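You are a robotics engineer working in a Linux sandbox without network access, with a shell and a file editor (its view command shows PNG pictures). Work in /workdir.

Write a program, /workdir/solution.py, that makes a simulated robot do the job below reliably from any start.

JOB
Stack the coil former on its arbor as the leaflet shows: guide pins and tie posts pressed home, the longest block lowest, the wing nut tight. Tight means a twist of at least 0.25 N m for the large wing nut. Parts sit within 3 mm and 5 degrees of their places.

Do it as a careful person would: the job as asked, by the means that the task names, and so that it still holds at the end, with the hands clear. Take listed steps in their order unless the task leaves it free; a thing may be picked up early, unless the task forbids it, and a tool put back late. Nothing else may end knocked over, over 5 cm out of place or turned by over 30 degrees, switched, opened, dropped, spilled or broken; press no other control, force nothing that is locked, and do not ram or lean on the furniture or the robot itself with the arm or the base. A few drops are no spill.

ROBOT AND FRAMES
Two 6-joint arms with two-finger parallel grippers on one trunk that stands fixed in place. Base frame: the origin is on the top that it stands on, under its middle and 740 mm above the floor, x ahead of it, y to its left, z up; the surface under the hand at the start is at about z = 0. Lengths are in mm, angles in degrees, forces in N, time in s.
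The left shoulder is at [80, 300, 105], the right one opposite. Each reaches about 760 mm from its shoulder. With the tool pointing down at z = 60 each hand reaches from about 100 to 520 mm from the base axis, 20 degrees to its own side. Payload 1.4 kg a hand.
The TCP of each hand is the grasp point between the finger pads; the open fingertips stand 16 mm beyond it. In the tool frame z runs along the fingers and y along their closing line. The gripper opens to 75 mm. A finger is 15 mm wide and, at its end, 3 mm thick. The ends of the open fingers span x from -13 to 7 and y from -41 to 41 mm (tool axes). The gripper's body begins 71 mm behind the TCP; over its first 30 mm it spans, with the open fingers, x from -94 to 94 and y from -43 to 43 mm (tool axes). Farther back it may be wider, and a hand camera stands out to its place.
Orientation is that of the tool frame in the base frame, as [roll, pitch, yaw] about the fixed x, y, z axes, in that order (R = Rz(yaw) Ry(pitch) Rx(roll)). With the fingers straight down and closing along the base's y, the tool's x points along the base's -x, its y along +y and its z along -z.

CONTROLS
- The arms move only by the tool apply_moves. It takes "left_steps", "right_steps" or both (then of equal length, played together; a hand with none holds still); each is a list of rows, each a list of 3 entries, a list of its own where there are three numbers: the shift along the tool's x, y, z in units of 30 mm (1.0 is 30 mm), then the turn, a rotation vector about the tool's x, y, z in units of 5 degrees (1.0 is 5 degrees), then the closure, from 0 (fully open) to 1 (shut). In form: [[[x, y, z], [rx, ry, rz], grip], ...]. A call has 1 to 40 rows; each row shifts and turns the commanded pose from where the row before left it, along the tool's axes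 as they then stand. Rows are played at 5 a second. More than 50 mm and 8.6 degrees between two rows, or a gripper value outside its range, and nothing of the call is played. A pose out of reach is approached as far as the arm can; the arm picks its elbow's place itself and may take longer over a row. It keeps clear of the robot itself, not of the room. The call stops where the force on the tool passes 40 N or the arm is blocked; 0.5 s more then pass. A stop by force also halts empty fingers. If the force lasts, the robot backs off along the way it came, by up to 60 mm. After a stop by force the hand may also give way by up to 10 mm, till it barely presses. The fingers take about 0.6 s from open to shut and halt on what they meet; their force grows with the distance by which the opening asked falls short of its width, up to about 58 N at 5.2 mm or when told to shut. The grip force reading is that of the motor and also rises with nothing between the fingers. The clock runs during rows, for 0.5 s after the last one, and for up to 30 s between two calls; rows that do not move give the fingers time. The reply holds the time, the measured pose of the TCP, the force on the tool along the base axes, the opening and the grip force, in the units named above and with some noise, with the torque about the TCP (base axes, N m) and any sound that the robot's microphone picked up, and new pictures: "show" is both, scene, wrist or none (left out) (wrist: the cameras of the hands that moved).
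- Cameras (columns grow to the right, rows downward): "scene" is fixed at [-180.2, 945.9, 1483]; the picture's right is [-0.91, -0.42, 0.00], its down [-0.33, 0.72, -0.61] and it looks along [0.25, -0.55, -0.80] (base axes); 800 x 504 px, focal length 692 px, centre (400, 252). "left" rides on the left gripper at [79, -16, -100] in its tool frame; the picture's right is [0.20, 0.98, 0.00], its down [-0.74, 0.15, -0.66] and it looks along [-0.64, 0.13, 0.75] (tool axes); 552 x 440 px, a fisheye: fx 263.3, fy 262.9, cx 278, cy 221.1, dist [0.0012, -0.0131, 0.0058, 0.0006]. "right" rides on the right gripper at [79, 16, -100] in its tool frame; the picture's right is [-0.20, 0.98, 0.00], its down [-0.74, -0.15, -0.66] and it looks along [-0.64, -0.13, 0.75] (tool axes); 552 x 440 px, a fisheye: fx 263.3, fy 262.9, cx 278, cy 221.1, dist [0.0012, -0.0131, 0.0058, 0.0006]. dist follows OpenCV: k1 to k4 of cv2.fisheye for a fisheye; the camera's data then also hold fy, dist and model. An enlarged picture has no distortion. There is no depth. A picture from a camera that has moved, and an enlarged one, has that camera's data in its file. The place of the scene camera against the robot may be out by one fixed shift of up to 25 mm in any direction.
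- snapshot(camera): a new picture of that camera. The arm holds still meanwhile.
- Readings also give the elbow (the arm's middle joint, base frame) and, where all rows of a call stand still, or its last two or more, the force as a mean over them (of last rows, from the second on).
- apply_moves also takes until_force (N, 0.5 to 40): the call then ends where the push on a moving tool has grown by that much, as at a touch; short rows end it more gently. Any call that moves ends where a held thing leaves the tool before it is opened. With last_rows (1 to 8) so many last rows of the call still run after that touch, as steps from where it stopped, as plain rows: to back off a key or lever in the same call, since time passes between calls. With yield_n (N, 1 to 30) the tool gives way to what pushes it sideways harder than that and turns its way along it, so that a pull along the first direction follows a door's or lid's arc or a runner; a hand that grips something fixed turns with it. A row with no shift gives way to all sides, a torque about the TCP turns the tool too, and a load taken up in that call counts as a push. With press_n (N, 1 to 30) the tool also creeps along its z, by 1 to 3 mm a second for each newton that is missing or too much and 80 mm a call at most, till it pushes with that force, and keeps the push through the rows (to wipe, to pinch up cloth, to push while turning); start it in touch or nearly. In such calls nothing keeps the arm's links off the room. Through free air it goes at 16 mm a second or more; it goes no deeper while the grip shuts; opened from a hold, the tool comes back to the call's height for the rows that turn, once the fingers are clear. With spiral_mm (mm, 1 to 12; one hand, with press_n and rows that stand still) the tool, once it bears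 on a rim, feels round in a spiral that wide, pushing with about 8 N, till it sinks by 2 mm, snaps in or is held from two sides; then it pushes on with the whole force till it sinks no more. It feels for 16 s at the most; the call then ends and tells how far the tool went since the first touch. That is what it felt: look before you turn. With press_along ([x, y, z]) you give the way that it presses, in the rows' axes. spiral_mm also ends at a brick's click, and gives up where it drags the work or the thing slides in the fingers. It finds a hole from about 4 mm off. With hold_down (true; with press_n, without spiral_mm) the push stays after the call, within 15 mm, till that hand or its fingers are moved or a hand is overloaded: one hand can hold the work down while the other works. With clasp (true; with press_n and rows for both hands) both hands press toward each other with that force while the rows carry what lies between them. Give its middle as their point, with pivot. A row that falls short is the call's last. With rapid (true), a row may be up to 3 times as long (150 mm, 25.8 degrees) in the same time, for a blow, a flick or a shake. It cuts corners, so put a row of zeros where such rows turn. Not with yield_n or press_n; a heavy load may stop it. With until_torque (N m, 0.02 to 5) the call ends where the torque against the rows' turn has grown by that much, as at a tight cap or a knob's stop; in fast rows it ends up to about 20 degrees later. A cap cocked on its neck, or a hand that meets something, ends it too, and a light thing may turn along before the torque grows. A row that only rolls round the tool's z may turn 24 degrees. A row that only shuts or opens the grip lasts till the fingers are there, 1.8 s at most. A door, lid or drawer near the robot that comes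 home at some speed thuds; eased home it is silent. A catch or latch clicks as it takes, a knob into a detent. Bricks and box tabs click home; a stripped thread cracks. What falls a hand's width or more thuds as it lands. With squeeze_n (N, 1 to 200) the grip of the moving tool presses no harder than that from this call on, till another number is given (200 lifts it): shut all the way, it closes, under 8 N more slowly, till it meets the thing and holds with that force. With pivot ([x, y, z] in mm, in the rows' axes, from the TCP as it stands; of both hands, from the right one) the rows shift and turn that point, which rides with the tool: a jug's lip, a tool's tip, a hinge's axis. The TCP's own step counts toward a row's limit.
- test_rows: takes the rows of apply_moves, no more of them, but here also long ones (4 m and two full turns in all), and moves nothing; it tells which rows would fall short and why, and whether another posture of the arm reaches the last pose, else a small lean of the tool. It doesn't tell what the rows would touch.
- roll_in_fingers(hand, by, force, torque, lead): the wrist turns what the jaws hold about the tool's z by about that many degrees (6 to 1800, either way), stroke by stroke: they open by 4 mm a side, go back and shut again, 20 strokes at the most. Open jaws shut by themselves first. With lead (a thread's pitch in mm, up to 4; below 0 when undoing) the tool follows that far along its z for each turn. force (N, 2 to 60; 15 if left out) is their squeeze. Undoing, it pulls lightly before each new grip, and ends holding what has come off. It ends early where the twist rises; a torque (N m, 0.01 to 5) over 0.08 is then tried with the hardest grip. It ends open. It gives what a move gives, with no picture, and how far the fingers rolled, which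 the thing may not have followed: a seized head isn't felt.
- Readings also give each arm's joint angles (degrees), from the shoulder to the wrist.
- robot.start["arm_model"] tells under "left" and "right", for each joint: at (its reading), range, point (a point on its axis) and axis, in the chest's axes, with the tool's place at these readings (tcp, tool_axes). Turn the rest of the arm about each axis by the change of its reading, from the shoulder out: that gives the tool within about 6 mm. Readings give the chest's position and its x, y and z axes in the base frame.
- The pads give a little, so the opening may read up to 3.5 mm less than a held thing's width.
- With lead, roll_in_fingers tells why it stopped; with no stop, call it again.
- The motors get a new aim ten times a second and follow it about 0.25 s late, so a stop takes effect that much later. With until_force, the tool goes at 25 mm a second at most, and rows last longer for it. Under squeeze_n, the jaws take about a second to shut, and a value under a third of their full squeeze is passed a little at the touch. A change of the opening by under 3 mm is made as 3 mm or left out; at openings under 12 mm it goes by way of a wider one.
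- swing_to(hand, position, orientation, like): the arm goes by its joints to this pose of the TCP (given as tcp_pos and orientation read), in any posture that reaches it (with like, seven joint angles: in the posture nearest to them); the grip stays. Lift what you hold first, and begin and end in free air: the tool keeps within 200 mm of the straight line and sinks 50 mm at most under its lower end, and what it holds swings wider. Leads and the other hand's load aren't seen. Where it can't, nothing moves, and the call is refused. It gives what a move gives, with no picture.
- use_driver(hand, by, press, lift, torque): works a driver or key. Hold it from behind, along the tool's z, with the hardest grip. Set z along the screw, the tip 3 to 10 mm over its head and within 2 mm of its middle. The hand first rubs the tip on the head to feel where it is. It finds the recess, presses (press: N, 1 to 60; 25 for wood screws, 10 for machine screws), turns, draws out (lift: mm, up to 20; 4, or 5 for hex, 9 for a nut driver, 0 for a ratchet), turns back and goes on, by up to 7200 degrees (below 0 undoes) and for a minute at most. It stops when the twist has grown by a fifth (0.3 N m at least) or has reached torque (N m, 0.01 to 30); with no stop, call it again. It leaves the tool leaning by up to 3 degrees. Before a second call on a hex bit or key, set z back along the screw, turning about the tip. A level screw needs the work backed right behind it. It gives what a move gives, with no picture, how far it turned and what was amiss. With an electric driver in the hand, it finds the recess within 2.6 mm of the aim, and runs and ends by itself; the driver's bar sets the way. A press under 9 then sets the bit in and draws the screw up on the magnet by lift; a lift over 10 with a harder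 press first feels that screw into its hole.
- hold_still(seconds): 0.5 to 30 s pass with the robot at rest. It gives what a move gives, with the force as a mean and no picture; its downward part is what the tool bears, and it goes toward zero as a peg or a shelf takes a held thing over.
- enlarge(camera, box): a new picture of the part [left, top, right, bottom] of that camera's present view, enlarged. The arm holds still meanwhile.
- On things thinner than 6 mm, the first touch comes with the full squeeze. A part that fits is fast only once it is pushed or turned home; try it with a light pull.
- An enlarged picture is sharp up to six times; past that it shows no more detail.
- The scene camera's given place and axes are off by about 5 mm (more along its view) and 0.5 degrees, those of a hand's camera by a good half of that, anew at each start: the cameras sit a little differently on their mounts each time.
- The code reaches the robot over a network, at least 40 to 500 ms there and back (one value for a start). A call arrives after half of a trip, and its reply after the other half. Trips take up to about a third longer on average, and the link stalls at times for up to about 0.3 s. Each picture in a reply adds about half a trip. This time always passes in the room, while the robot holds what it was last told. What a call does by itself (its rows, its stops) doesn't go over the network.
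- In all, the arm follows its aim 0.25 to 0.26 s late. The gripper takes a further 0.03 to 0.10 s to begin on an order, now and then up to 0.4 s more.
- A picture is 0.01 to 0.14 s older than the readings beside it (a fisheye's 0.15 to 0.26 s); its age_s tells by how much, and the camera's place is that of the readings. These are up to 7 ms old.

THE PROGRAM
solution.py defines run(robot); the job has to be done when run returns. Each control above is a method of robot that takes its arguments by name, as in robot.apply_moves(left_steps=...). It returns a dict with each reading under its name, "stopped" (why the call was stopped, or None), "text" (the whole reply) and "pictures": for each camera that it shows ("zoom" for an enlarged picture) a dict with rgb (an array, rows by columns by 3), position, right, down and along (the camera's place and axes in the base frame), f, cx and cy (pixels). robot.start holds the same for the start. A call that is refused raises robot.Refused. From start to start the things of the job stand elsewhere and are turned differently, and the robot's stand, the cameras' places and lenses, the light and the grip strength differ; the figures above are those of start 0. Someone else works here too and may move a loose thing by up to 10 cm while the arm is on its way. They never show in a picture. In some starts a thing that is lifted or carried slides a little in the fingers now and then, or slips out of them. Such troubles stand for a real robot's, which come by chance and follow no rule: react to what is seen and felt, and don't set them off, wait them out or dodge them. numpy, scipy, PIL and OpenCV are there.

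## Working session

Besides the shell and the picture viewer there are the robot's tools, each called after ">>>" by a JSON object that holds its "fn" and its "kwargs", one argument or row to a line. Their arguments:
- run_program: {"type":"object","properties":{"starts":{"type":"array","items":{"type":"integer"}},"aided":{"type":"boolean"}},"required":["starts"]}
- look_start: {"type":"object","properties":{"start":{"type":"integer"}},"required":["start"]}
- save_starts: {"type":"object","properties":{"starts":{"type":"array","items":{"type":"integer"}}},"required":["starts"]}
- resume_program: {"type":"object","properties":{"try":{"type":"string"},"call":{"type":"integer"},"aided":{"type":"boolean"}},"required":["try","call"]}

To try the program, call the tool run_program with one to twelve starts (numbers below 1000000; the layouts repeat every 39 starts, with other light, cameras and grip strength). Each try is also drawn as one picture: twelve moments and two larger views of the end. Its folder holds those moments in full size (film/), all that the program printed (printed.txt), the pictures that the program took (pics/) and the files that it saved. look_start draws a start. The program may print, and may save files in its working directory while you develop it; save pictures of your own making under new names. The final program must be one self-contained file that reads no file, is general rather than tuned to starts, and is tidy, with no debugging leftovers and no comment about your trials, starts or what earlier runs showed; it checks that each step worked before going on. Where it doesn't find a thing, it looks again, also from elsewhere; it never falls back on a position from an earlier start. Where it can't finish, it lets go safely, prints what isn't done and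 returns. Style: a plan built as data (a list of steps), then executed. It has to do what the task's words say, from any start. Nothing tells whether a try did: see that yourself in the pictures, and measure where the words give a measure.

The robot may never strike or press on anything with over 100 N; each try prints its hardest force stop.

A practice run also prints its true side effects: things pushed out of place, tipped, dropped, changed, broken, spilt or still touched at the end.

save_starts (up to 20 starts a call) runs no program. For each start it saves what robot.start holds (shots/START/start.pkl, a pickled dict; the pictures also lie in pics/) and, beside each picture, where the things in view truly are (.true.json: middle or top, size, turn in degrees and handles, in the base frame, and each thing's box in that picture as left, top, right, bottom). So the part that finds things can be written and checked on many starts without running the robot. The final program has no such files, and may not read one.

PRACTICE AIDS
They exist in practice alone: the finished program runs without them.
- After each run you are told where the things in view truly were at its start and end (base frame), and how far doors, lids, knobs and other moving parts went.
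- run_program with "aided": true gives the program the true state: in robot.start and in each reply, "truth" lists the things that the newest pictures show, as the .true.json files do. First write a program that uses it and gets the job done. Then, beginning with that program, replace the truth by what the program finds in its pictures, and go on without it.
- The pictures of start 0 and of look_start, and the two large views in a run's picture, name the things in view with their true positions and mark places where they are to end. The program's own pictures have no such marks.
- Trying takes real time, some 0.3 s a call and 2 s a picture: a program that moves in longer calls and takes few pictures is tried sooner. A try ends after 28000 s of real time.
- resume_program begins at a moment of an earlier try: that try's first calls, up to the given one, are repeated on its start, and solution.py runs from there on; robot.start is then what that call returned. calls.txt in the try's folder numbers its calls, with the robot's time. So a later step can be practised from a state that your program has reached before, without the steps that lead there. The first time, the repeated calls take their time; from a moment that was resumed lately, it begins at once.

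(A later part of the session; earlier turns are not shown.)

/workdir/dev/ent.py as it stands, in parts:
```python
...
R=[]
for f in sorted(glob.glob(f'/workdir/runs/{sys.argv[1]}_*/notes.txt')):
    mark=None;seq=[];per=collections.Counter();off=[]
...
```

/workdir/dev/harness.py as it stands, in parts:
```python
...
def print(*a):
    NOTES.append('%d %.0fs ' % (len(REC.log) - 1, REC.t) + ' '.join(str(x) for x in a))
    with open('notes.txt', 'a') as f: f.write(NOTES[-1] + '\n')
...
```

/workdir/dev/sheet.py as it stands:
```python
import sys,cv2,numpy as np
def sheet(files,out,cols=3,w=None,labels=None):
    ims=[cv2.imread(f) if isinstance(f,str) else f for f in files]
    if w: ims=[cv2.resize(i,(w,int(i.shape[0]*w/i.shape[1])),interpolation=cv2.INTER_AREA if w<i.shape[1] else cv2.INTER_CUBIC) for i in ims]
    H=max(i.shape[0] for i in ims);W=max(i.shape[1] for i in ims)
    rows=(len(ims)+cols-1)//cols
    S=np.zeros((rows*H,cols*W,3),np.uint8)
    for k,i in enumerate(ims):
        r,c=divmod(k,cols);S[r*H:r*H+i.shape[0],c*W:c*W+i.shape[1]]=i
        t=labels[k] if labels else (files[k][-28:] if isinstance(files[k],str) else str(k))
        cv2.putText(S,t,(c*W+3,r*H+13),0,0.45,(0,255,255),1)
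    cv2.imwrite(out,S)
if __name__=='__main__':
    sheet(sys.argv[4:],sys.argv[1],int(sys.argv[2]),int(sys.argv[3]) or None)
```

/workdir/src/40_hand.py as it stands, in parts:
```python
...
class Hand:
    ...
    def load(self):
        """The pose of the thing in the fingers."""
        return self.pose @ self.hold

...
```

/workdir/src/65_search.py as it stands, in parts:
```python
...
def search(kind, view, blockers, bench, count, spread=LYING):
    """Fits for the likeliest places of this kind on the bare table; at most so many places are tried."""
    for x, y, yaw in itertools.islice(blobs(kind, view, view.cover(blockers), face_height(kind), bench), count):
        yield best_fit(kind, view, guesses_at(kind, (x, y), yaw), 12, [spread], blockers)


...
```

>>> {"fn": "run_program", "kwargs": {
  "starts": [224,225,226,227,230,233,219,208,210,213,222,218]
}}

```text
start 224: the program ran to its end; ended at 996 s after 425 calls; force stops 0; side effects: none; picture: runs/027_start224/film.png
truly, at the start (base frame, mm): cheek plate middle [251.0, 356.0, 17.0], turned -12.0 degrees; red former block middle [380.0, -362.0, 6.0], turned 86.0 degrees; cheek plate middle [234.0, 270.0, 17.0], turned -12.0 degrees; yellow former block middle [261.0, -315.0, 6.0], turned -42.0 degrees; cheek plate middle [216.0, 184.0, 17.0], turned -12.0 degrees; green former block middle [513.0, -375.0, 6.0], turned 32.0 degrees; cheek plate middle [389.0, 327.0, 17.0], turned -12.0 degrees; blue former block middle [167.0, -454.0, 6.0], turned -177.0 degrees; cheek plate middle [371.0, 241.0, 17.0], turned -12.0 degrees; white former block middle [454.0, -15.0, 6.0], turned -107.0 degrees; cheek plate middle [353.0, 155.0, 17.0], turned -12.0 degrees; guide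 pin middle [339.0, -185.0, 59.0], turned -100.0 degrees; guide pin middle [388.0, -194.0, 59.0], turned -100.0 degrees; brass tie post middle [496.0, 68.0, 7.0], turned 127.0 degrees; brass tie post middle [151.0, 76.0, 7.0], turned 7.0 degrees; large wing nut middle [268.0, 50.0, 11.0], turned 84.0 degrees
truly, at the end (base frame, mm): cheek plate middle [251.0, 356.0, 17.0], turned -12.0 degrees; red former block middle [335.0, -35.0, 59.0], turned -93.0 degrees; cheek plate middle [234.0, 270.0, 17.0], turned -12.0 degrees; yellow former block middle [261.0, -315.0, 6.0], turned -42.0 degrees; cheek plate middle [216.0, 184.0, 17.0], turned -12.0 degrees; green former block middle [513.0, -375.0, 6.0], turned 32.0 degrees; cheek plate middle [389.0, 327.0, 17.0], turned -12.0 degrees; blue former block middle [167.0, -454.0, 6.0], turned -177.0 degrees; cheek plate middle [335.0, -35.0, 51.0], turned -94.0 degrees; white former block middle [454.0, -15.0, 6.0], turned -107.0 degrees; cheek plate middle [335.0, -35.0, 68.0], turned -93.0 degrees; guide pin middle [334.0, -55.0, 92.0], turned -33.0 degrees; guide pin middle [336.0, -15.0, 92.0], turned -138.0 degrees; brass tie post middle [331.0, -105.0, 58.0], turned -85.0 degrees; brass tie post middle [339.0, 35.0, 58.0], turned 97.0 degrees; large wing nut middle [335.0, -35.0, 156.0], turned 11.0 degrees
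423 989s The coil former is stacked and its nut is tight. | setbacks 2 | wall 1959 cpu 124

start 225: the program ran to its end; ended at 979 s after 391 calls; force stops 0; side effects: none; picture: runs/027_start225/film.png
truly, at the start (base frame, mm): cheek plate middle [210.0, 351.0, 17.0], turned 3.0 degrees; red former block middle [487.0, -420.0, 6.0], turned -109.0 degrees; cheek plate middle [215.0, 263.0, 17.0], turned 3.0 degrees; yellow former block middle [430.0, 2.0, 6.0], turned -22.0 degrees; cheek plate middle [220.0, 176.0, 17.0], turned 3.0 degrees; green former block middle [260.0, -282.0, 6.0], turned 179.0 degrees; cheek plate middle [350.0, 359.0, 17.0], turned 3.0 degrees; blue former block middle [194.0, -213.0, 6.0], turned 160.0 degrees; cheek plate middle [355.0, 271.0, 17.0], turned 3.0 degrees; white former block middle [360.0, -367.0, 6.0], turned -81.0 degrees; cheek plate middle [360.0, 184.0, 17.0], turned 3.0 degrees; guide pin middle [408.0, -185.0, 59.0], turned -53.0 degrees; guide pin middle [448.0, -155.0, 59.0], turned -53.0 degrees; brass tie post middle [346.0, 86.0, 7.0], turned 144.0 degrees; brass tie post middle [467.0, 101.0, 7.0], turned -123.0 degrees; large wing nut middle [198.0, 57.0, 11.0], turned 145.0 degrees
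truly, at the end (base frame, mm): cheek plate middle [210.0, 351.0, 17.0], turned 3.0 degrees; red former block middle [335.0, -35.0, 59.0], turned -93.0 degrees; cheek plate middle [215.0, 263.0, 17.0], turned 3.0 degrees; yellow former block middle [430.0, 2.0, 6.0], turned -22.0 degrees; cheek plate middle [335.0, -35.0, 51.0], turned -93.0 degrees; green former block middle [260.0, -282.0, 6.0], turned 179.0 degrees; cheek plate middle [350.0, 359.0, 17.0], turned 3.0 degrees; blue former block middle [194.0, -213.0, 6.0], turned 160.0 degrees; cheek plate middle [355.0, 271.0, 17.0], turned 3.0 degrees; white former block middle [360.0, -367.0, 6.0], turned -81.0 degrees; cheek plate middle [335.0, -35.0, 68.0], turned -94.0 degrees; guide pin middle [334.0, -55.0, 92.0], turned -62.0 degrees; guide pin middle [336.0, -15.0, 92.0], turned -137.0 degrees; brass tie post middle [339.0, 35.0, 58.0], turned 73.0 degrees; brass tie post middle [331.0, -105.0, 58.0], turned 39.0 degrees; large wing nut middle [335.0, -35.0, 156.0], turned 153.0 degrees
390 976s The coil former is stacked and its nut is tight. | setbacks 7 | wall 1861 cpu 145

start 226: the program ran to its end; ended at 1346 s after 537 calls; force stops 0; side effects: cf arbor is still touched; cf nut is still touched; picture: runs/027_start226/film.png
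truly, at the start (base frame, mm): cheek plate middle [337.0, 356.0, 17.0], turned 4.0 degrees; red former block middle [217.0, -474.0, 6.0], turned -110.0 degrees; cheek plate middle [344.0, 269.0, 17.0], turned 4.0 degrees; yellow former block middle [174.0, -106.0, 6.0], turned -170.0 degrees; cheek plate middle [351.0, 181.0, 17.0], turned 4.0 degrees; green former block middle [567.0, -428.0, 6.0], turned -118.0 degrees; cheek plate middle [477.0, 367.0, 17.0], turned 4.0 degrees; blue former block middle [381.0, -439.0, 6.0], turned 110.0 degrees; cheek plate middle [484.0, 279.0, 17.0], turned 4.0 degrees; white former block middle [266.0, -340.0, 6.0], turned 125.0 degrees; cheek plate middle [491.0, 192.0, 17.0], turned 4.0 degrees; guide pin middle [323.0, -202.0, 59.0], turned -106.0 degrees; guide pin middle [371.0, -216.0, 59.0], turned -106.0 degrees; brass tie post middle [152.0, -25.0, 7.0], turned -88.0 degrees; brass tie post middle [427.0, -273.0, 7.0], turned -119.0 degrees; ribbed plate rest middle [414.0, 274.0, 7.0], turned -86.0 degrees
truly, at the end (base frame, mm): cheek plate middle [338.0, 356.0, 17.0], turned 4.0 degrees; red former block middle [385.0, -35.0, 59.0], turned 89.0 degrees; cheek plate middle [385.0, -35.0, 51.0], turned -91.0 degrees; yellow former block middle [174.0, -106.0, 6.0], turned -170.0 degrees; cheek plate middle [385.0, -35.0, 68.0], turned -89.0 degrees; green former block middle [567.0, -428.0, 6.0], turned -118.0 degrees; cheek plate middle [477.0, 367.0, 17.0], turned 4.0 degrees; blue former block middle [381.0, -439.0, 6.0], turned 110.0 degrees; cheek plate middle [484.0, 279.0, 17.0], turned 4.0 degrees; white former block middle [266.0, -340.0, 6.0], turned 125.0 degrees; cheek plate middle [491.0,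 192.0, 17.0], turned 4.0 degrees; guide pin middle [385.0, -55.0, 92.0], turned -61.0 degrees; guide pin middle [385.0, -15.0, 92.0], turned -141.0 degrees; brass tie post middle [385.0, 35.0, 58.0], turned 76.0 degrees; brass tie post middle [385.0, -105.0, 58.0], turned -115.0 degrees; large wing nut middle [393.0, -37.0, 187.0], turned -147.0 degrees
537 1346s TIME UP | setbacks 10 | wall 3017 cpu 219

start 227: the program ran to its end; ended at 770 s after 285 calls; force stops 0; side effects: none; picture: runs/027_start227/film.png
truly, at the start (base frame, mm): cheek plate middle [200.0, 396.0, 17.0], turned 4.0 degrees; red former block middle [421.0, -367.0, 6.0], turned -25.0 degrees; cheek plate middle [205.0, 308.0, 17.0], turned 4.0 degrees; yellow former block middle [121.0, -13.0, 6.0], turned -88.0 degrees; cheek plate middle [211.0, 221.0, 17.0], turned 4.0 degrees; green former block middle [524.0, -236.0, 6.0], turned 144.0 degrees; cheek plate middle [340.0, 405.0, 17.0], turned 4.0 degrees; blue former block middle [182.0, -308.0, 6.0], turned 47.0 degrees; cheek plate middle [345.0, 317.0, 17.0], turned 4.0 degrees; white former block middle [255.0, 67.0, 6.0], turned 140.0 degrees; cheek plate middle [350.0, 229.0, 17.0], turned 4.0 degrees; guide pin middle [291.0, -116.0, 59.0], turned -81.0 degrees; guide pin middle [341.0, -108.0, 59.0], turned -81.0 degrees; brass tie post middle [411.0, 49.0, 7.0], turned -123.0 degrees; brass tie post middle [366.0, -280.0, 7.0], turned 173.0 degrees; large wing nut middle [432.0, -73.0, 11.0], turned 119.0 degrees
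truly, at the end (base frame, mm): cheek plate middle [200.0, 396.0, 17.0], turned 4.0 degrees; red former block middle [335.0, 16.0, 59.0], turned 92.0 degrees; cheek plate middle [205.0, 308.0, 17.0], turned 4.0 degrees; yellow former block middle [121.0, -13.0, 6.0], turned -88.0 degrees; cheek plate middle [211.0, 221.0, 17.0], turned 4.0 degrees; green former block middle [524.0, -236.0, 6.0], turned 144.0 degrees; cheek plate middle [335.0, 16.0, 68.0], turned -89.0 degrees; blue former block middle [182.0, -308.0, 6.0], turned 47.0 degrees; cheek plate middle [335.0, 15.0, 51.0], turned -89.0 degrees; white former block middle [255.0, 67.0, 6.0], turned 140.0 degrees; cheek plate middle [350.0, 229.0, 17.0], turned 4.0 degrees; guide pin middle [335.0, -5.0, 92.0], turned -59.0 degrees; guide pin middle [335.0, 35.0, 92.0], turned -137.0 degrees; brass tie post middle [334.0, 85.0, 58.0], turned 93.0 degrees; brass tie post middle [336.0, -55.0, 58.0], turned -98.0 degrees; large wing nut middle [335.0, 15.0, 163.0], turned -145.0 degrees
283 760s The coil former is stacked and its nut is tight. | setbacks 1 | wall 1225 cpu 114

start 230: the program ran to its end; ended at 1006 s after 476 calls; force stops 0; side effects: none; picture: runs/027_start230/film.png
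truly, at the start (base frame, mm): cheek plate middle [347.0, 299.0, 17.0], turned -1.0 degrees; red former block middle [303.0, -487.0, 6.0], turned 176.0 degrees; cheek plate middle [346.0, 211.0, 17.0], turned -1.0 degrees; yellow former block middle [131.0, -164.0, 6.0], turned -53.0 degrees; cheek plate middle [344.0, 124.0, 17.0], turned -1.0 degrees; green former block middle [220.0, -309.0, 6.0], turned -8.0 degrees; cheek plate middle [487.0, 297.0, 17.0], turned -1.0 degrees; blue former block middle [649.0, -316.0, 6.0], turned -23.0 degrees; cheek plate middle [486.0, 209.0, 17.0], turned -1.0 degrees; white former block middle [536.0, -386.0, 6.0], turned 175.0 degrees; cheek plate middle [484.0, 121.0, 17.0], turned -1.0 degrees; guide pin middle [323.0, -230.0, 59.0], turned -129.0 degrees; guide pin middle [361.0, -261.0, 59.0], turned -129.0 degrees; brass tie post middle [142.0, 31.0, 7.0], turned -157.0 degrees; brass tie post middle [430.0, -301.0, 7.0], turned 14.0 degrees; large wing nut middle [225.0, 26.0, 11.0], turned 162.0 degrees
truly, at the end (base frame, mm): cheek plate middle [385.0, -34.0, 51.0], turned -90.0 degrees; red former block middle [385.0, -35.0, 59.0], turned -90.0 degrees; cheek plate middle [385.0, -35.0, 68.0], turned -91.0 degrees; yellow former block middle [131.0, -164.0, 6.0], turned -53.0 degrees; cheek plate middle [344.0, 124.0, 17.0], turned -1.0 degrees; green former block middle [220.0, -309.0, 6.0], turned -8.0 degrees; cheek plate middle [487.0, 297.0, 17.0], turned -1.0 degrees; blue former block middle [649.0, -316.0, 6.0], turned -23.0 degrees; cheek plate middle [486.0, 209.0, 17.0], turned -1.0 degrees; white former block middle [536.0, -386.0, 6.0], turned 175.0 degrees; cheek plate middle [484.0, 121.0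, 17.0], turned -1.0 degrees; guide pin middle [385.0, -55.0, 92.0], turned -45.0 degrees; guide pin middle [385.0, -15.0, 92.0], turned -92.0 degrees; brass tie post middle [385.0, 35.0, 58.0], turned 89.0 degrees; brass tie post middle [385.0, -105.0, 58.0], turned 148.0 degrees; large wing nut middle [385.0, -35.0, 156.0], turned -78.0 degrees
474 999s The coil former is stacked and its nut is tight. | setbacks 6 | wall 2168 cpu 121

start 233: the program ran to its end; ended at 1222 s after 540 calls; force stops 0; side effects: none; picture: runs/027_start233/film.png
truly, at the start (base frame, mm): cheek plate middle [319.0, 545.0, 17.0], turned -5.0 degrees; red former block middle [498.0, -168.0, 6.0], turned -44.0 degrees; cheek plate middle [312.0, 458.0, 17.0], turned -5.0 degrees; yellow former block middle [432.0, -274.0, 6.0], turned -21.0 degrees; cheek plate middle [304.0, 370.0, 17.0], turned -5.0 degrees; green former block middle [356.0, -30.0, 6.0], turned 65.0 degrees; cheek plate middle [459.0, 533.0, 17.0], turned -5.0 degrees; blue former block middle [202.0, -115.0, 6.0], turned 130.0 degrees; cheek plate middle [451.0, 445.0, 17.0], turned -5.0 degrees; white former block middle [266.0, -217.0, 6.0], turned -40.0 degrees; cheek plate middle [443.0, 358.0, 17.0], turned -5.0 degrees; guide pin middle [455.0, 64.0, 59.0], turned -98.0 degrees; guide pin middle [505.0, 56.0, 59.0], turned -98.0 degrees; brass tie post middle [248.0, 268.0, 7.0], turned -39.0 degrees; brass tie post middle [319.0, 138.0, 6.0], turned -48.0 degrees; large wing nut middle [133.0, 10.0, 11.0], turned -175.0 degrees
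truly, at the end (base frame, mm): cheek plate middle [385.0, 165.0, 68.0], turned -92.0 degrees; red former block middle [385.0, 165.0, 59.0], turned -94.0 degrees; cheek plate middle [385.0, 165.0, 51.0], turned -94.0 degrees; yellow former block middle [432.0, -274.0, 6.0], turned -21.0 degrees; cheek plate middle [304.0, 370.0, 17.0], turned -5.0 degrees; green former block middle [356.0, -30.0, 6.0], turned 65.0 degrees; cheek plate middle [459.0, 533.0, 17.0], turned -5.0 degrees; blue former block middle [202.0, -115.0, 6.0], turned 130.0 degrees; cheek plate middle [451.0, 445.0, 17.0], turned -5.0 degrees; white former block middle [266.0, -217.0, 6.0], turned -40.0 degrees; cheek plate middle [443.0, 358.0, 17.0], turned -5.0 degrees; guide pin middle [384.0, 145.0, 92.0], turned -48.0 degrees; guide pin middle [386.0, 185.0, 92.0], turned 176.0 degrees; brass tie post middle [389.0, 235.0, 58.0], turned 69.0 degrees; brass tie post middle [381.0, 95.0, 58.0], turned -102.0 degrees; large wing nut middle [385.0, 165.0, 156.0], turned 175.0 degrees
539 1220s The coil former is stacked and its nut is tight. | setbacks 9 | wall 2698 cpu 178

start 219: the program ran to its end; ended at 1211 s after 407 calls; force stops 0; side effects: none; picture: runs/027_start219/film.png
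truly, at the start (base frame, mm): cheek plate middle [306.0, 558.0, 17.0], turned 4.0 degrees; red former block middle [518.0, -144.0, 6.0], turned 73.0 degrees; cheek plate middle [313.0, 471.0, 17.0], turned 4.0 degrees; yellow former block middle [421.0, -283.0, 6.0], turned 163.0 degrees; cheek plate middle [320.0, 384.0, 17.0], turned 4.0 degrees; green former block middle [131.0, 51.0, 6.0], turned 27.0 degrees; cheek plate middle [445.0, 569.0, 17.0], turned 4.0 degrees; blue former block middle [212.0, -70.0, 6.0], turned -19.0 degrees; cheek plate middle [452.0, 482.0, 17.0], turned 4.0 degrees; white former block middle [389.0, -185.0, 6.0], turned -169.0 degrees; cheek plate middle [459.0, 394.0, 17.0], turned 4.0 degrees; guide pin middle [399.0, -28.0, 59.0], turned -103.0 degrees; guide pin middle [448.0, -39.0, 59.0], turned -103.0 degrees; brass tie post middle [335.0, 159.0, 7.0], turned 123.0 degrees; brass tie post middle [141.0, 385.0, 7.0], turned 15.0 degrees; large wing nut middle [295.0, -85.0, 11.0], turned -76.0 degrees
truly, at the end (base frame, mm): cheek plate middle [306.0, 558.0, 17.0], turned 4.0 degrees; red former block middle [385.0, 165.0, 59.0], turned -94.0 degrees; cheek plate middle [385.0, 165.0, 68.0], turned -93.0 degrees; yellow former block middle [421.0, -283.0, 6.0], turned 163.0 degrees; cheek plate middle [385.0, 165.0, 51.0], turned -93.0 degrees; cheek plate middle [445.0, 569.0, 17.0], turned 4.0 degrees; blue former block middle [212.0, -70.0, 6.0], turned -19.0 degrees; cheek plate middle [452.0, 482.0, 17.0], turned 4.0 degrees; white former block middle [389.0, -185.0, 6.0], turned -169.0 degrees; cheek plate middle [459.0, 394.0, 17.0], turned 4.0 degrees; guide pin middle [384.0, 145.0, 92.0], turned -33.0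 degrees; guide pin middle [386.0, 185.0, 92.0], turned -155.0 degrees; brass tie post middle [389.0, 235.0, 58.0], turned 104.0 degrees; brass tie post middle [381.0, 95.0, 58.0], turned -137.0 degrees; large wing nut middle [385.0, 165.0, 156.0], turned -27.0 degrees; former arbor middle [385.0, 165.0, 86.0], turned -93.0 degrees
406 1207s The coil former is stacked and its nut is tight. | setbacks 7 | wall 2185 cpu 332

start 208: the program ran to its end; ended at 1039 s after 450 calls; force stops 0; side effects: none; picture: runs/027_start208/film.png
truly, at the start (base frame, mm): cheek plate middle [205.0, 337.0, 17.0], turned -1.0 degrees; red former block middle [266.0, -448.0, 6.0], turned 67.0 degrees; cheek plate middle [203.0, 249.0, 17.0], turned -1.0 degrees; yellow former block middle [382.0, 15.0, 6.0], turned -178.0 degrees; cheek plate middle [201.0, 161.0, 17.0], turned -1.0 degrees; green former block middle [373.0, -441.0, 6.0], turned 43.0 degrees; cheek plate middle [345.0, 334.0, 17.0], turned -1.0 degrees; cheek plate middle [343.0, 246.0, 17.0], turned -1.0 degrees; white former block middle [256.0, -328.0, 6.0], turned -81.0 degrees; cheek plate middle [341.0, 158.0, 17.0], turned -1.0 degrees; guide pin middle [324.0, -224.0, 59.0], turned -124.0 degrees; guide pin middle [366.0, -252.0, 59.0], turned -124.0 degrees; brass tie post middle [185.0, -240.0, 7.0], turned 25.0 degrees; brass tie post middle [126.0, 71.0, 7.0], turned 98.0 degrees; large wing nut middle [63.0, 121.0, 11.0], turned 13.0 degrees; pin block middle [346.0, -238.0, 15.0], turned -124.0 degrees
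truly, at the end (base frame, mm): cheek plate middle [205.0, 337.0, 17.0], turned -1.0 degrees; red former block middle [285.0, -35.0, 59.0], turned -93.0 degrees; cheek plate middle [203.0, 249.0, 17.0], turned -1.0 degrees; yellow former block middle [382.0, 15.0, 6.0], turned -178.0 degrees; cheek plate middle [285.0, -35.0, 51.0], turned -94.0 degrees; green former block middle [373.0, -441.0, 6.0], turned 43.0 degrees; cheek plate middle [345.0, 334.0, 17.0], turned -1.0 degrees; blue former block middle [138.0, -441.0, 6.0], turned 166.0 degrees; cheek plate middle [343.0, 246.0, 17.0], turned -1.0 degrees; white former block middle [256.0, -328.0, 6.0], turned -81.0 degrees; cheek plate middle [285.0, -35.0, 68.0], turned -92.0 degrees; guide pin middle [284.0, -55.0, 92.0], turned -48.0 degrees; guide pin middle [286.0, -15.0, 92.0], turned -125.0 degrees; brass tie post middle [281.0, -105.0, 58.0], turned -123.0 degrees; brass tie post middle [289.0, 35.0, 58.0], turned -78.0 degrees; large wing nut middle [285.0, -35.0, 156.0], turned -141.0 degrees
449 1036s The coil former is stacked and its nut is tight. | setbacks 3 | wall 2089 cpu 153

start 210: the program ran to its end; ended at 1179 s after 517 calls; force stops 0; side effects: none; picture: runs/027_start210/film.png
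truly, at the start (base frame, mm): cheek plate middle [181.0, 397.0, 17.0], turned 12.0 degrees; red former block middle [175.0, -422.0, 6.0], turned 159.0 degrees; cheek plate middle [200.0, 311.0, 17.0], turned 12.0 degrees; yellow former block middle [487.0, -356.0, 6.0], turned -57.0 degrees; cheek plate middle [218.0, 226.0, 17.0], turned 12.0 degrees; green former block middle [424.0, -30.0, 6.0], turned -172.0 degrees; cheek plate middle [318.0, 426.0, 17.0], turned 12.0 degrees; blue former block middle [54.0, -151.0, 6.0], turned 23.0 degrees; cheek plate middle [337.0, 340.0, 17.0], turned 12.0 degrees; white former block middle [258.0, -232.0, 6.0], turned -13.0 degrees; cheek plate middle [355.0, 255.0, 17.0], turned 12.0 degrees; guide pin middle [384.0, -169.0, 59.0], turned -121.0 degrees; guide pin middle [426.0, -195.0, 59.0], turned -121.0 degrees; brass tie post middle [159.0, -23.0, 7.0], turned -124.0 degrees; brass tie post middle [281.0, -125.0, 7.0], turned 66.0 degrees; large wing nut middle [442.0, -103.0, 11.0], turned -94.0 degrees
truly, at the end (base frame, mm): cheek plate middle [181.0, 397.0, 17.0], turned 12.0 degrees; red former block middle [335.0, 15.0, 59.0], turned -90.0 degrees; cheek plate middle [200.0, 311.0, 17.0], turned 12.0 degrees; yellow former block middle [487.0, -356.0, 6.0], turned -57.0 degrees; cheek plate middle [218.0, 226.0, 17.0], turned 12.0 degrees; green former block middle [424.0, -30.0, 6.0], turned -172.0 degrees; cheek plate middle [335.0, 15.0, 68.0], turned -90.0 degrees; blue former block middle [54.0, -151.0, 6.0], turned 23.0 degrees; cheek plate middle [335.0, 15.0, 51.0], turned -91.0 degrees; white former block middle [258.0, -232.0, 6.0], turned -13.0 degrees; cheek plate middle [355.0, 255.0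, 17.0], turned 12.0 degrees; guide pin middle [335.0, -5.0, 92.0], turned -46.0 degrees; guide pin middle [335.0, 35.0, 92.0], turned -117.0 degrees; brass tie post middle [335.0, 85.0, 58.0], turned -75.0 degrees; brass tie post middle [335.0, -55.0, 58.0], turned 76.0 degrees; large wing nut middle [335.0, 15.0, 163.0], turned 35.0 degrees
516 1172s The coil former is stacked and its nut is tight. | setbacks 9 | wall 2307 cpu 157

start 213: the program ran to its end; ended at 1286 s after 545 calls; force stops 0; side effects: none; picture: runs/027_start213/film.png
truly, at the start (base frame, mm): cheek plate middle [244.0, 339.0, 17.0], turned 20.0 degrees; red former block middle [572.0, -262.0, 6.0], turned 149.0 degrees; cheek plate middle [273.0, 256.0, 17.0], turned 20.0 degrees; yellow former block middle [208.0, 40.0, 6.0], turned 73.0 degrees; cheek plate middle [303.0, 173.0, 17.0], turned 20.0 degrees; green former block middle [486.0, -105.0, 6.0], turned 168.0 degrees; cheek plate middle [376.0, 385.0, 17.0], turned 20.0 degrees; blue former block middle [205.0, -357.0, 6.0], turned -176.0 degrees; cheek plate middle [405.0, 303.0, 17.0], turned 20.0 degrees; white former block middle [453.0, -334.0, 6.0], turned -8.0 degrees; cheek plate middle [435.0, 220.0, 17.0], turned 20.0 degrees; guide pin middle [347.0, -175.0, 59.0], turned -86.0 degrees; guide pin middle [397.0, -171.0, 59.0], turned -86.0 degrees; brass tie post middle [189.0, -259.0, 7.0], turned 9.0 degrees; brass tie post middle [452.0, 23.0, 7.0], turned 106.0 degrees; large wing nut middle [157.0, -122.0, 11.0], turned -55.0 degrees
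truly, at the end (base frame, mm): cheek plate middle [244.0, 339.0, 17.0], turned 20.0 degrees; red former block middle [385.0, -35.0, 59.0], turned -91.0 degrees; cheek plate middle [519.0, 68.0, 3.0], turned -32.0 degrees; yellow former block middle [208.0, 40.0, 6.0], turned 73.0 degrees; cheek plate middle [524.0, 68.0, 8.0], turned -31.0 degrees; green former block middle [518.0, -116.0, 6.0], turned -157.0 degrees; cheek plate middle [376.0, 386.0, 17.0], turned 20.0 degrees; blue former block middle [205.0, -357.0, 6.0], turned -176.0 degrees; cheek plate middle [384.0, -36.0, 51.0], turned -90.0 degrees; white former block middle [453.0, -334.0, 6.0], turned -8.0 degrees; cheek plate middle [385.0, -35.0, 68.0], turned -91.0 degrees; guide pin middle [385.0, -55.0, 92.0], turned -61.0 degrees; guide pin middle [385.0, -15.0, 92.0], turned -151.0 degrees; brass tie post middle [385.0, 35.0, 58.0], turned 107.0 degrees; brass tie post middle [385.0, -105.0, 58.0], turned -89.0 degrees; large wing nut middle [274.0, 42.0, 18.0], turned 46.0 degrees
543 1275s put down at [280.  40.   0.] | setbacks 18 | wall 1896 cpu 198

start 222: the program ran to its end; ended at 1152 s after 567 calls; force stops 0; side effects: none; picture: runs/027_start222/film.png
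truly, at the start (base frame, mm): cheek plate middle [310.0, 370.0, 17.0], turned -18.0 degrees; red former block middle [638.0, -283.0, 6.0], turned -113.0 degrees; cheek plate middle [284.0, 286.0, 17.0], turned -18.0 degrees; yellow former block middle [270.0, -258.0, 6.0], turned -171.0 degrees; cheek plate middle [258.0, 203.0, 17.0], turned -18.0 degrees; green former block middle [514.0, 24.0, 6.0], turned 125.0 degrees; cheek plate middle [444.0, 328.0, 17.0], turned -18.0 degrees; blue former block middle [223.0, -453.0, 6.0], turned 128.0 degrees; cheek plate middle [417.0, 244.0, 17.0], turned -18.0 degrees; white former block middle [140.0, -94.0, 6.0], turned 116.0 degrees; cheek plate middle [391.0, 161.0, 17.0], turned -18.0 degrees; guide pin middle [463.0, -117.0, 59.0], turned -100.0 degrees; guide pin middle [512.0, -126.0, 59.0], turned -100.0 degrees; brass tie post middle [169.0, 57.0, 7.0], turned -174.0 degrees; brass tie post middle [339.0, -357.0, 7.0], turned -63.0 degrees; large wing nut middle [210.0, -31.0, 11.0], turned -177.0 degrees
truly, at the end (base frame, mm): cheek plate middle [385.0, -35.0, 51.0], turned -90.0 degrees; red former block middle [385.0, -35.0, 59.0], turned 89.0 degrees; cheek plate middle [284.0, 286.0, 17.0], turned -18.0 degrees; yellow former block middle [270.0, -258.0, 6.0], turned -171.0 degrees; cheek plate middle [258.0, 203.0, 17.0], turned -18.0 degrees; green former block middle [514.0, 24.0, 6.0], turned 125.0 degrees; cheek plate middle [385.0, -35.0, 68.0], turned -91.0 degrees; blue former block middle [223.0, -453.0, 6.0], turned 128.0 degrees; cheek plate middle [418.0, 244.0, 17.0], turned -18.0 degrees; white former block middle [140.0, -94.0, 6.0], turned 116.0 degrees; cheek plate middle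 [391.0, 161.0, 17.0], turned -18.0 degrees; guide pin middle [385.0, -55.0, 92.0], turned -46.0 degrees; guide pin middle [385.0, -15.0, 92.0], turned -106.0 degrees; brass tie post middle [169.0, 57.0, 7.0], turned -174.0 degrees; brass tie post middle [322.0, 34.0, 7.0], turned -120.0 degrees; large wing nut middle [210.0, -31.0, 11.0], turned -177.0 degrees
566 1147s put down at [337.  30.   6.] | setbacks 10 | wall 2604 cpu 135

start 218: the program ran to its end; ended at 966 s after 417 calls; force stops 0; side effects: none; picture: runs/027_start218/film.png
truly, at the start (base frame, mm): cheek plate middle [272.0, 350.0, 17.0], turned 3.0 degrees; red former block middle [110.0, -99.0, 6.0], turned -5.0 degrees; cheek plate middle [276.0, 262.0, 17.0], turned 3.0 degrees; yellow former block middle [190.0, -230.0, 6.0], turned 117.0 degrees; cheek plate middle [280.0, 175.0, 17.0], turned 3.0 degrees; green former block middle [483.0, -326.0, 6.0], turned -99.0 degrees; cheek plate middle [411.0, 357.0, 17.0], turned 3.0 degrees; blue former block middle [398.0, -266.0, 6.0], turned 56.0 degrees; cheek plate middle [416.0, 269.0, 17.0], turned 3.0 degrees; white former block middle [423.0, 63.0, 6.0], turned -86.0 degrees; cheek plate middle [420.0, 182.0, 17.0], turned 3.0 degrees; guide pin middle [308.0, -161.0, 59.0], turned -103.0 degrees; guide pin middle [357.0, -172.0, 59.0], turned -103.0 degrees; brass tie post middle [152.0, 91.0, 7.0], turned 37.0 degrees; brass tie post middle [211.0, -327.0, 7.0], turned -1.0 degrees; large wing nut middle [410.0, -23.0, 11.0], turned 29.0 degrees
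truly, at the end (base frame, mm): cheek plate middle [272.0, 350.0, 17.0], turned 3.0 degrees; red former block middle [110.0, -99.0, 6.0], turned -5.0 degrees; cheek plate middle [276.0, 262.0, 17.0], turned 3.0 degrees; yellow former block middle [190.0, -230.0, 6.0], turned 117.0 degrees; cheek plate middle [190.0, 32.0, 12.0], turned -55.0 degrees; green former block middle [483.0, -326.0, 6.0], turned -99.0 degrees; cheek plate middle [411.0, 357.0, 17.0], turned 3.0 degrees; blue former block middle [398.0, -266.0, 6.0], turned 56.0 degrees; cheek plate middle [416.0, 269.0, 17.0], turned 3.0 degrees; white former block middle [423.0, 63.0, 6.0], turned -86.0 degrees; cheek plate middle [420.0, 182.0, 17.0], turned 3.0 degrees; guide pin middle [336.0, -5.0, 92.0], turned -61.0 degrees; guide pin middle [335.0, 35.0, 92.0], turned -123.0 degrees; brass tie post middle [152.0, 91.0, 7.0], turned 37.0 degrees; brass tie post middle [211.0, -327.0, 7.0], turned -1.0 degrees; large wing nut middle [397.0, -22.0, 11.0], turned 5.0 degrees
413 951s Stopped: the plate was given up. Not done: stack plate, stack red block, stack plate, press_in tie post, press_in tie post, stack wing nut, screw_down  | setbacks 10 | wall 1295 cpu 116
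```

```bash
cd /workdir
cat > dev/sb.py <<'E'
"""setbacks of a run: sb.py PREFIX"""
import glob,sys,re
for f in sorted(glob.glob(f'/workdir/runs/{sys.argv[1]}_*/notes.txt')):
    mark='s';out=[]
    for l in open(f):
        if 'MARK' in l: mark=l.split()[-1]
        m=re.search(r'(Setback: |ended |REFUSED |Error)(.*)',l)
        if m:
            t=re.sub(r'^the |\.$','',m[2])[:48]
            if out and out[-1][1]==(mark,t): out[-1][2]+=1
            else: out.append([l.split()[0],(mark,t),1])
    print(f.split('/')[-2][-3:],'; '.join(f'[{m}@{n}] {t}'+(f' x{c}' if c>1 else '') for n,(m,t),c in out))
E
python3 dev/sb.py 027
```

```text
208 [13@200] tie post is no longer where it was; [14@247] tie post is no longer where it was; [14@253] left arm was stopped: out of reach
210 [1@90] right arm was stopped: stopped in row 14 (right ; [1@103] guide pin is no longer where it was; [1@139] left arm did not get where it was sent; [1@142] guide pin is no longer where it was; [13@255] right arm was stopped: stopped in row 8 (right h; [14@330] tie post does not go into its hole x3; [14@408] left arm was stopped: stopped in row 17 (left ha; [16@516] wing nut does not show on the arbor
213 [c@105] right arm was stopped: stopped in row 9 (right h; [c@115] right arm was stopped: stopped in row 8 (right h; [2@159] plate does not go on x3; [2@237] plate is no longer where it was; [2@281] plate does not go on x3; [15@510] wing nut does not show well in the fingers; [15@514] left arm finds no place to look from x2; [15@518] there is no place to take the wing nut anew; [15@521] left arm finds no place to look from x2; [15@525] there is no place to take the wing nut anew; [15@532] wing nut does not show well in the fingers x2
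218 [c@153] right arm was stopped: stopped in row 9 (right h; [2@197] plate does not go on x3; [2@270] there is no place to take the plate anew; [2@305] plate does not go on x2; [2@342] there is no place to take the plate anew; [2@377] plate does not go on x2
219 [3@136] right arm was stopped: out of reach x4; [13@209] tie post is no longer where it was; [14@246] tie post is no longer where it was; [15@300] wing nut does not show on the arbor
222 [3@146] left arm was stopped: stopped in row 8 (left han; [13@233] tie post does not go into its hole x9
224 [13@179] tie post is no longer where it was; [15@274] wing nut does not show well in the fingers; [16@423] nut does not get tight on the stack
225 [0@59] guide pin lies otherwise than it did; [13@177] left arm finds no free way; [13@180] tie post is no longer where it was x2; [13@202] tie post lies otherwise than it did; [14@239] tie post is no longer where it was; [15@282] wing nut does not show well in the fingers
226 [14@266] tie post does not go into its hole; [14@272] tie post does not show well in the fingers; [14@307] tie post does not go into its hole; [15@356] left arm was stopped: stopped in row 14 (left ha; [15@413] wing nut does not go on x2; [15@450] there is no place to take the wing nut anew; [15@484] wing nut does not show well in the fingers; [15@520] wing nut does not go on; [15@521] there is no place to take the wing nut anew
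227 [13@190] left arm finds no free way; [16@283] wing nut does not show on the arbor
230 [13@183] tie post is no longer where it was; [13@208] tie post does not show well in the fingers; [15@284] right arm finds no place to look from x3; [15@321] wing nut does not show on the arbor; [16@474] nut does not get tight on the stack
233 [1@89] guide pin lies otherwise than it did; [3@146] red block lies otherwise than it did; [4@212] plate does not go on x3; [13@335] right arm was stopped: out of reach x2; [13@354] tie post lies otherwise than it did; [15@426] wing nut does not show well in the fingers
```

```bash
cd /workdir; awk '$1>=100 && $1<=185' runs/027_start213/notes.txt | cut -c1-170
```

```text
100 226s   again 0.98 [ 1.2  3.3 -0.7  0.2  0.4 -0.4]
104 236s STOPPED stopped in row 9 (right hand): the held thing left the tool; the commanded pose is now the
105 237s Setback: the right arm was stopped: stopped in row 9 (right hand): the held thing left the tool; the commanded pose is now the measured one.
108 240s move out green block right 6 at [480. -90.   5.] w 36 62.0 tilt 15 roll 0 skew 15
110 258s   again 0.97 [-0.2  1.1 -0.3 -0.   0.2 -0.1]
114 269s STOPPED stopped in row 8 (right hand): the held thing left the tool; the commanded pose is now the
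115 270s Setback: the right arm was stopped: stopped in row 8 (right hand): the held thing left the tool; the commanded pose is now the measured one.
118 273s MARK 2
118 273s choose plate left 17 lean 40 [-6.  0. 15.] at [272. 258.  17.]
121 289s   again 0.87 [-3.9  1.7 -1.   0.1  0.2  0.1]
126 298s   load 0.84 [-4.1  0.3  1.2 -0.3 -0.3 -0.7] w 55.2
126 298s placing 10 low 15
130 309s   load 0.7 [ 2.   1.3 -1.6 -0.   0.3 -0.8] w 55.2 at [  4.6  -6.5 145.3  -0.4   0.2  -0.6] F -1.46
131 312s   dip 120.0 11 [  6.8  -5.7 119.8   0.9  -1.1  -1. ] F 1.7
132 314s   dip 120.0 -2.5 [  5.8  -6.  123.7   0.1  -0.3  -1. ] F 0.3
134 314s   load 0.6 [-1.2 -0.8  1.7 -0.7 -0.1 -0.6] w 55.2 at [  7.8  -6.8 123.2   0.2  -0.4  -0.2] F 0.3
135 319s   dip 120.0 11 [  8.6  -8.8 119.2   0.5  -1.5  -1. ] F 2.3
136 322s   dip 120.0 11 [  6.3  -5.3 119.2   0.8  -1.2  -1. ] F 2.8
137 324s   dip 120.0 -2.5 [  5.5  -5.6 126.4   0.4  -0.6  -1.1] F 1.1
139 324s   load 0.57 [-0.1  0.3 -0.1 -0.3  0.  -0.2] w 55.2 at [  5.5  -5.3 126.5   0.5  -0.6  -0.8] F 1.1
140 328s   dip 120.0 11 [  7.9  -8.3 119.2   0.6  -1.2  -1.5] F 3.2
140 328s   rub 3
143 341s   dip 120.0 11 [  5.9  -4.9 119.1   0.8  -1.1  -1. ] F 4.2
144 343s   dip 120.0 -2.5 [  4.6  -4.7 123.9   0.2  -0.2  -1. ] F 0.6
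146 343s   load 0.64 [-0.1 -0.3  0.1  0.2  0.1  0.4] w 55.0 at [  4.8  -5.  123.9   0.3  -0.1  -1.5] F 0.6
147 347s   dip 120.0 11 [  7.7  -8.2 119.2   0.5  -1.2  -1.2] F 2.6
148 350s   dip 120.0 11 [  6.1  -5.3 119.1   0.9  -1.3  -1.1] F 2.5
149 352s   dip 120.0 -2.5 [  4.3  -4.8 123.7  -0.   -0.3  -0.8] F 1.3
151 352s   load 0.63 [ 0.4  0.4 -0.5 -0.1  0.2 -0. ] w 55.0 at [  3.6  -4.4 123.8   0.1  -0.1  -0.7] F 1.3
152 355s   dip 120.0 11 [  7.6  -8.7 119.1   0.8  -1.2  -1.4] F 2.5
152 355s   rub 3
155 368s   dip 120.0 11 [  5.6  -4.9 119.2   0.9  -1.1  -0.9] F 3.6
156 370s   dip 120.0 -2.5 [  4.8  -4.8 124.2   0.3  -0.3  -1.1] F -0.6
158 370s   load 0.62 [-0.2 -0.2  0.1 -0.3  0.  -0. ] w 55.0 at [  5.   -4.8 124.3   0.5  -0.2  -0.9] F -0.6
159 374s   dip 120.0 11 [  8.3  -9.2 119.    0.5  -1.4  -1.3] F 2.6
159 374s Setback: the plate does not go on.
161 376s   load 0.85 [-1.1 -0.9  0.3  0.7 -0.2  1.8] w 55.0
161 376s placing 10 low 15
166 387s   load 0.63 [ 0.9  0.3 -1.  -0.4  0.3 -1.3] w 55.0 at [  3.6  -6.8 145.9  -0.7   0.4   0.2] F -2.07
167 391s   dip 120.0 11 [  6.7  -5.7 119.8   1.2  -1.3  -0.9] F 3.2
168 393s   dip 120.0 -2.5 [  5.2  -5.8 123.8   0.2  -0.3  -1.1] F 0.1
170 393s   load 0.66 [-0.2  0.   0.8 -0.1  0.  -0. ] w 55.0 at [  6.   -5.8 123.4   0.2  -0.3  -1. ] F 0.1
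171 397s   dip 120.0 11 [  7.6  -9.3 119.4   0.5  -1.3  -1.3] F 2.8
172 400s   dip 120.0 11 [  6.6  -5.7 119.2   0.9  -1.5  -1.1] F 1.0
173 402s   dip 120.0 -2.5 [  4.1  -5.6 125.3   0.2  -0.3  -0.9] F 0.4
175 402s   load 0.66 [ 0.1 -0.  -0.5  0.1  0.   0.3] w 55.0 at [  3.7  -5.6 125.7   0.3  -0.2  -1.2] F 0.4
176 405s   dip 120.0 11 [  7.9  -8.8 119.5   0.8  -1.4  -1.3] F 4.2
176 405s   rub 3
179 418s   dip 120.0 11 [  5.6  -5.4 119.3   1.3  -1.3  -1. ] F 3.9
180 420s   dip 120.0 -2.5 [  4.8  -5.2 124.4   0.2  -0.3  -1.1] F 1.4
182 420s   load 0.65 [ 0.   0.3  0.2 -0.3  0.  -0.3] w 55.0 at [  4.9  -4.9 124.2   0.3  -0.3  -0.7] F 1.4
183 424s   dip 120.0 11 [  8.9  -8.5 119.3   0.6  -1.2  -1.3] F 2.7
184 426s   dip 120.0 11 [  7.   -5.1 119.1   0.7  -1.1  -1. ] F 2.5
185 428s   dip 120.0 -2.5 [  5.2  -5.2 126.1   0.2  -0.3  -1.1] F 1.4
```

```bash
cd /workdir; awk '$1>=140 && $1<=200' runs/027_start233/notes.txt | cut -c1-150; python3 - <<'E'
import pickle
L=pickle.load(open('runs/027_start213/log.pkl','rb'))
print(L[104][2]['text'])
E
```

```text
143 345s   seated 0.9 [-0.4 -0.1 -0.3 -0.4  0.1 -1. ]
143 345s MARK 3
143 345s choose red block left -6 lean 40 [28. -0. 19.] at [ 503. -161.    4.]
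146 355s   again 0.97 [-5.9 -8.4  6.1 -0.2  1.6 -0.8]
146 355s Setback: the red block lies otherwise than it did.
146 355s choose red block left -5 lean 40 [28. -0. 19.] at [ 513. -159.   10.]
148 359s   again 0.98 [ 0.1 -0.4  1.4  0.1  0.1  0.2]
153 368s   load 0.95 [0.9 0.5 2.2 0.5 0.1 0.1] w 43.0
153 368s placing 4 low 8
157 380s   load 0.63 [ 0.5  0.4  0.7 -0.4  0.1 -1.3] w 43.0 at [  2.4   0.8 135.3   0.9  -0.4   1.4] F 0.53
158 383s   dip 120.0 11 [ -1.4   0.9 119.5  -1.7   1.2   0.1] F 4.1
159 385s   dip 120.0 -2.5 [  0.3  -1.  122.3  -0.4   0.1   0.4] F 1.3
161 385s   load 0.54 [ 0.8 -0.7 -0.3 -1.7 -0.1 -1.6] w 43.0 at [  1.1  -1.5 122.1  -0.7   0.2   2.7] F 1.3
162 390s   dip 120.0 11 [  0.1   0.9 119.2  -1.5   0.8   0.3] F 5.4
163 393s   dip 120.0 11 [  0.3  -2.4 107.5  -0.3  -0.1   0. ] F 0.5
164 395s   dip 98.0 11 [-0.  -1.8 87.  -0.5  0.2  0.1] F -0.1
171 406s   seated 0.94 [ 0.3  0.1  5.2  0.3  0.1 -2.3]
171 406s MARK 4
171 406s choose plate left 13 lean 40 [ 6. -0. 15.] at [313. 550.  16.]
174 417s   again 0.84 [ 3.8 -6.1  1.1 -0.7  0.3 -0.4]
179 426s   load 0.8 [-2.4  0.5 -0.2 -0.   0.3 -0. ] w 54.9
179 426s placing 9 low 17
183 436s   load 0.55 [ 1.4  0.1 -0.7 -0.   0.3 -1.2] w 54.9 at [  0.8  -0.1 144.9   0.2   0.2   0.9] F -1.39
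184 441s   dip 120.0 11 [ -1.4   1.2 119.8  -1.7   0.8  -0. ] F 4.0
185 443s   dip 120.0 -2.5 [  0.    0.7 124.   -0.8   0.2   0. ] F 1.6
187 443s   load 0.74 [ 1.1  0.7 -0.1  0.5  0.   1.2] w 54.9 at [  0.9   0.1 123.4  -1.2   0.2  -1.2] F 1.6
188 446s   dip 120.0 11 [ -1.2   1.4 119.5  -1.6   1.   -0.1] F 4.7
189 449s   dip 120.0 11 [ -1.7  -0.  119.   -2.    0.9   0. ] F 5.1
190 451s   dip 120.0 -2.5 [  0.9  -0.4 125.1  -0.9   0.2   0.1] F 0.2
192 451s   load 0.51 [-0.8 -0.5 -0.3 -0.9  0.1 -1.3] w 54.9 at [  0.6  -0.  125.8  -0.8   0.1   1.7] F 0.2
193 456s   dip 120.0 11 [ -1.5  -0.  119.8  -1.9   1.    0.4] F 4.3
193 456s   rub 3
196 469s   dip 120.0 11 [ -1.2   0.7 119.4  -2.    0.7   0.3] F 5.0
197 470s   dip 120.0 -2.5 [ -0.2  -0.8 121.9  -0.9   0.2   0.4] F 0.8
199 470s   load 0.61 [ 0.7  0.4 -0.3  0.5  0.4  1. ] w 54.9 at [  0.7  -1.2 121.6  -1.1  -0.2  -0.6] F 0.8
200 474s   dip 120.0 11 [ -1.7  -0.4 119.6  -1.9   1.1   0.5] F 5.7
t: 236.5
left_tcp_pos: [238.7, 300.9, 239.8]
left_orientation: [179.7, 35.2, -179.7]
left_ft_force: [0.5, -0.3, 0.8]
left_torque: [-0.01, 0.02, -0.05]
left_grip_width: 75.0
left_grasp_force: 0.1
left_joint angles: [0.2, -35.4, 0.0, 105.2, 75.0, 90.6, 0.4]
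left_elbow: [-73.1, 300.0, 320.1]
right_tcp_pos: [428.3, -121.5, 112.5]
right_orientation: [-179.9, 16.0, -149.6]
right_ft_force: [2.8, 0.8, 0.5]
right_torque: [0.04, 0.01, -0.03]
right_grip_width: 0.0
right_grasp_force: 34.4
right_joint angles: [25.9, 25.4, 0.0, 75.5, 63.1, 88.8, -4.3]
right_elbow: [180.0, -241.8, 343.0]
right joints allow a turn about the tool's z of: [120.0, -110.0]
chest position: [0.1, 0.0, 104.9]
chest axes: [[1.0, 0.0, 0.0], [0.0, 1.0, 0.0], [0.0, 0.0, 1.0]]
stopped in row 9 (right hand): the held thing left the tool; the commanded pose is now the measured one
```

```bash
cd /workdir; cat dev/pics.py dev/rs.py; python3 dev/pics.py 027_start233 3 550 186 191 198 187 192 199; awk '$1>=200 && $1<=300' runs/027_start233/notes.txt | cut -c1-150 | grep -v "dip 120.0 -2.5" | tail -32
```

```text
"""pics.py RUN cols width call... : contact sheet of the pictures taken at these calls"""
import sys;sys.path.insert(0,'/workdir/dev')
import pickle,glob,os
from sheet import sheet
def files(run):
    L=pickle.load(open(f'/workdir/runs/{run}/log.pkl','rb'))
    fs=sorted(glob.glob(f'/workdir/runs/{run}/pics/*.png'),key=lambda f:int(os.path.basename(f).split('_')[0]))
    fs=[f for f in fs if not os.path.basename(f).startswith('000_')]
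    ns=[n for n,(nm,a,r) in enumerate(L) if n and not isinstance(r,str) for p in r['pictures']]
    return dict(zip(ns[::-1],fs[::-1]))
if __name__=='__main__':
    out=[];lab=[];run=sys.argv[1]
    for a in sys.argv[4:]:
        if 'start' in a: run=a;continue
        F=files(run);n=max(k for k in F if k<=int(a));out.append(F[n]);lab.append(f'{run[-3:]}:{n}')
    sheet(out,'/workdir/tmp/s.png',int(sys.argv[2]),int(sys.argv[3]),lab)
"""rs.py RUN TAG UNTIL [draw calls...] : replay one step with the present code, tracing"""
exec(open('/workdir/dev/lib.py').read())
run,tag,until=sys.argv[1],int(sys.argv[2]),int(sys.argv[3]);calls=[int(a) for a in sys.argv[4:]]
_p=print;R,W=replay_from(run,tag,until)
src=open('/workdir/dev/dbg.py').read();exec(src[:src.index('_co=carry_out')])
def print(*a): _p(R.n,'%.1fs'%time.process_time(),*a)
_sa=World.sight_arbor
def _s(self,view,start,*a):
    F=_sa(self,view,start,*a)
    if R.n+1 in calls or R.n in calls: print('   arbor',view.hand.name,round(F.support,2),round(F.seen,2),untwist(inverse(start)@F.pose).round(1))
    return F
World.sight_arbor=_s
IM={};spy(PLAN[tag].kind.shape,IM,R,calls)
try: PLAN[tag].action(W,PLAN[tag])
except (Replay.End,Setback) as e: print(e)
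if IM: sheet(list(IM.values()),'/workdir/tmp/s.png',min(len(IM),3) if len(IM)!=4 else 2,450)
253 577s placing 10 low 17
258 588s   load 0.51 [ 1.4 -1.  -0.9  1.5 -0.5  0.3] w 54.9 at [ -0.    1.3 144.6   0.4   0.7  -1.2] F -1.47
259 593s   dip 120.0 11 [ -0.8  -0.5 106.   -0.2  -0.4   0.2] F 1.2
260 595s   dip 98.0 11 [-1.2 -0.6 97.5 -1.9  0.6  0.1] F 5.2
261 597s   dip 98.0 -2.5 [ -0.2  -0.2 101.5  -0.3   0.2   0.1] F 1.3
263 597s   load 0.62 [ 0.3  0.8 -0.8 -1.9  1.  -1.5] w 54.9 at [  0.8  -1.3 101.8  -0.7  -0.8   2.4] F 1.3
264 600s   dip 98.0 11 [-0.1 -1.2 97.8 -1.8  0.6  0.3] F 5.5
265 602s   dip 98.0 11 [-1.  -1.9 97.9 -2.2  0.5 -0. ] F 5.3
266 604s   dip 98.0 -2.5 [ -0.2  -1.6 101.7  -1.1   0.1  -0.1] F 1.3
268 604s   load 0.58 [ 0.1 -0.2 -0.7 -0.7  0.6 -0.8] w 54.9 at [  0.4  -1.5 102.   -1.   -0.5   1. ] F 1.3
269 608s   dip 98.0 11 [-0.7 -1.6 98.1 -2.   0.6  0.3] F 5.5
269 608s   rub 3
272 620s   dip 98.0 11 [ 0.3 -0.8 97.6 -2.   0.   0. ] F 6.6
273 622s   dip 98.0 -2.5 [ 0.9 -0.8 98.6 -0.4 -0.1 -0. ] F 0.0
275 622s   load 0.65 [-0.8 -0.5  0.8  0.2  0.6  0.4] w 54.9 at [-0.1 -0.3 98.5 -0.6 -0.7 -0.4] F 0.0
276 626s   dip 98.0 11 [-1.1 -0.8 98.2 -1.8  0.9  0.3] F 5.4
277 628s   dip 98.0 11 [-0.6 -0.7 97.9 -1.8  0.6  0. ] F 4.6
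278 630s   dip 98.0 -2.5 [-0.1 -1.2 97.6 -0.5  0.  -0.1] F 0.4
280 630s   load 0.61 [ 0.5  0.  -0.2 -0.   0.9  0. ] w 54.9 at [ 0.5 -1.2 97.4 -0.6 -0.8 -0.1] F 0.4
281 633s   dip 98.0 11 [-0.2 -1.1 98.  -1.6  1.   0.4] F 5.4
281 633s   rub 3
284 645s   dip 98.0 11 [-0.5 -0.4 97.6 -1.8  0.3  0. ] F 5.6
285 646s   dip 98.0 -2.5 [-0.5 -0.8 99.9 -0.2  0.1 -0. ] F 0.2
287 646s   load 0.59 [ 0.4  0.6 -0.2 -0.2  0.9 -0.4] w 54.9 at [ 0.1 -1.4 99.7 -0.1 -0.8  0.4] F 0.2
288 651s   dip 98.0 11 [ 1.  -1.2 97.6 -1.7  0.8  0.4] F 5.8
288 651s Setback: the plate does not go on.
291 654s   load 0.89 [-2.6  0.3  1.9  1.  -0.2  1.6] w 54.9
291 654s placing 10 low 17
296 664s   load 0.61 [ 2.4 -0.1 -0.9 -0.5  0.3 -1.1] w 54.9 at [  2.   -1.6 143.2   0.3  -0.1   1.1] F -1.7
297 668s   dip 120.0 11 [ -0.1  -1.8 108.1  -0.3  -0.1  -0.1] F 0.9
298 670s   dip 98.0 11 [-0.8 -1.8 96.8 -1.6  0.6  0.1] F 4.6
299 672s   dip 98.0 -2.5 [ 0.  -2.  97.9 -0.3  0.   0.1] F 0.5
```

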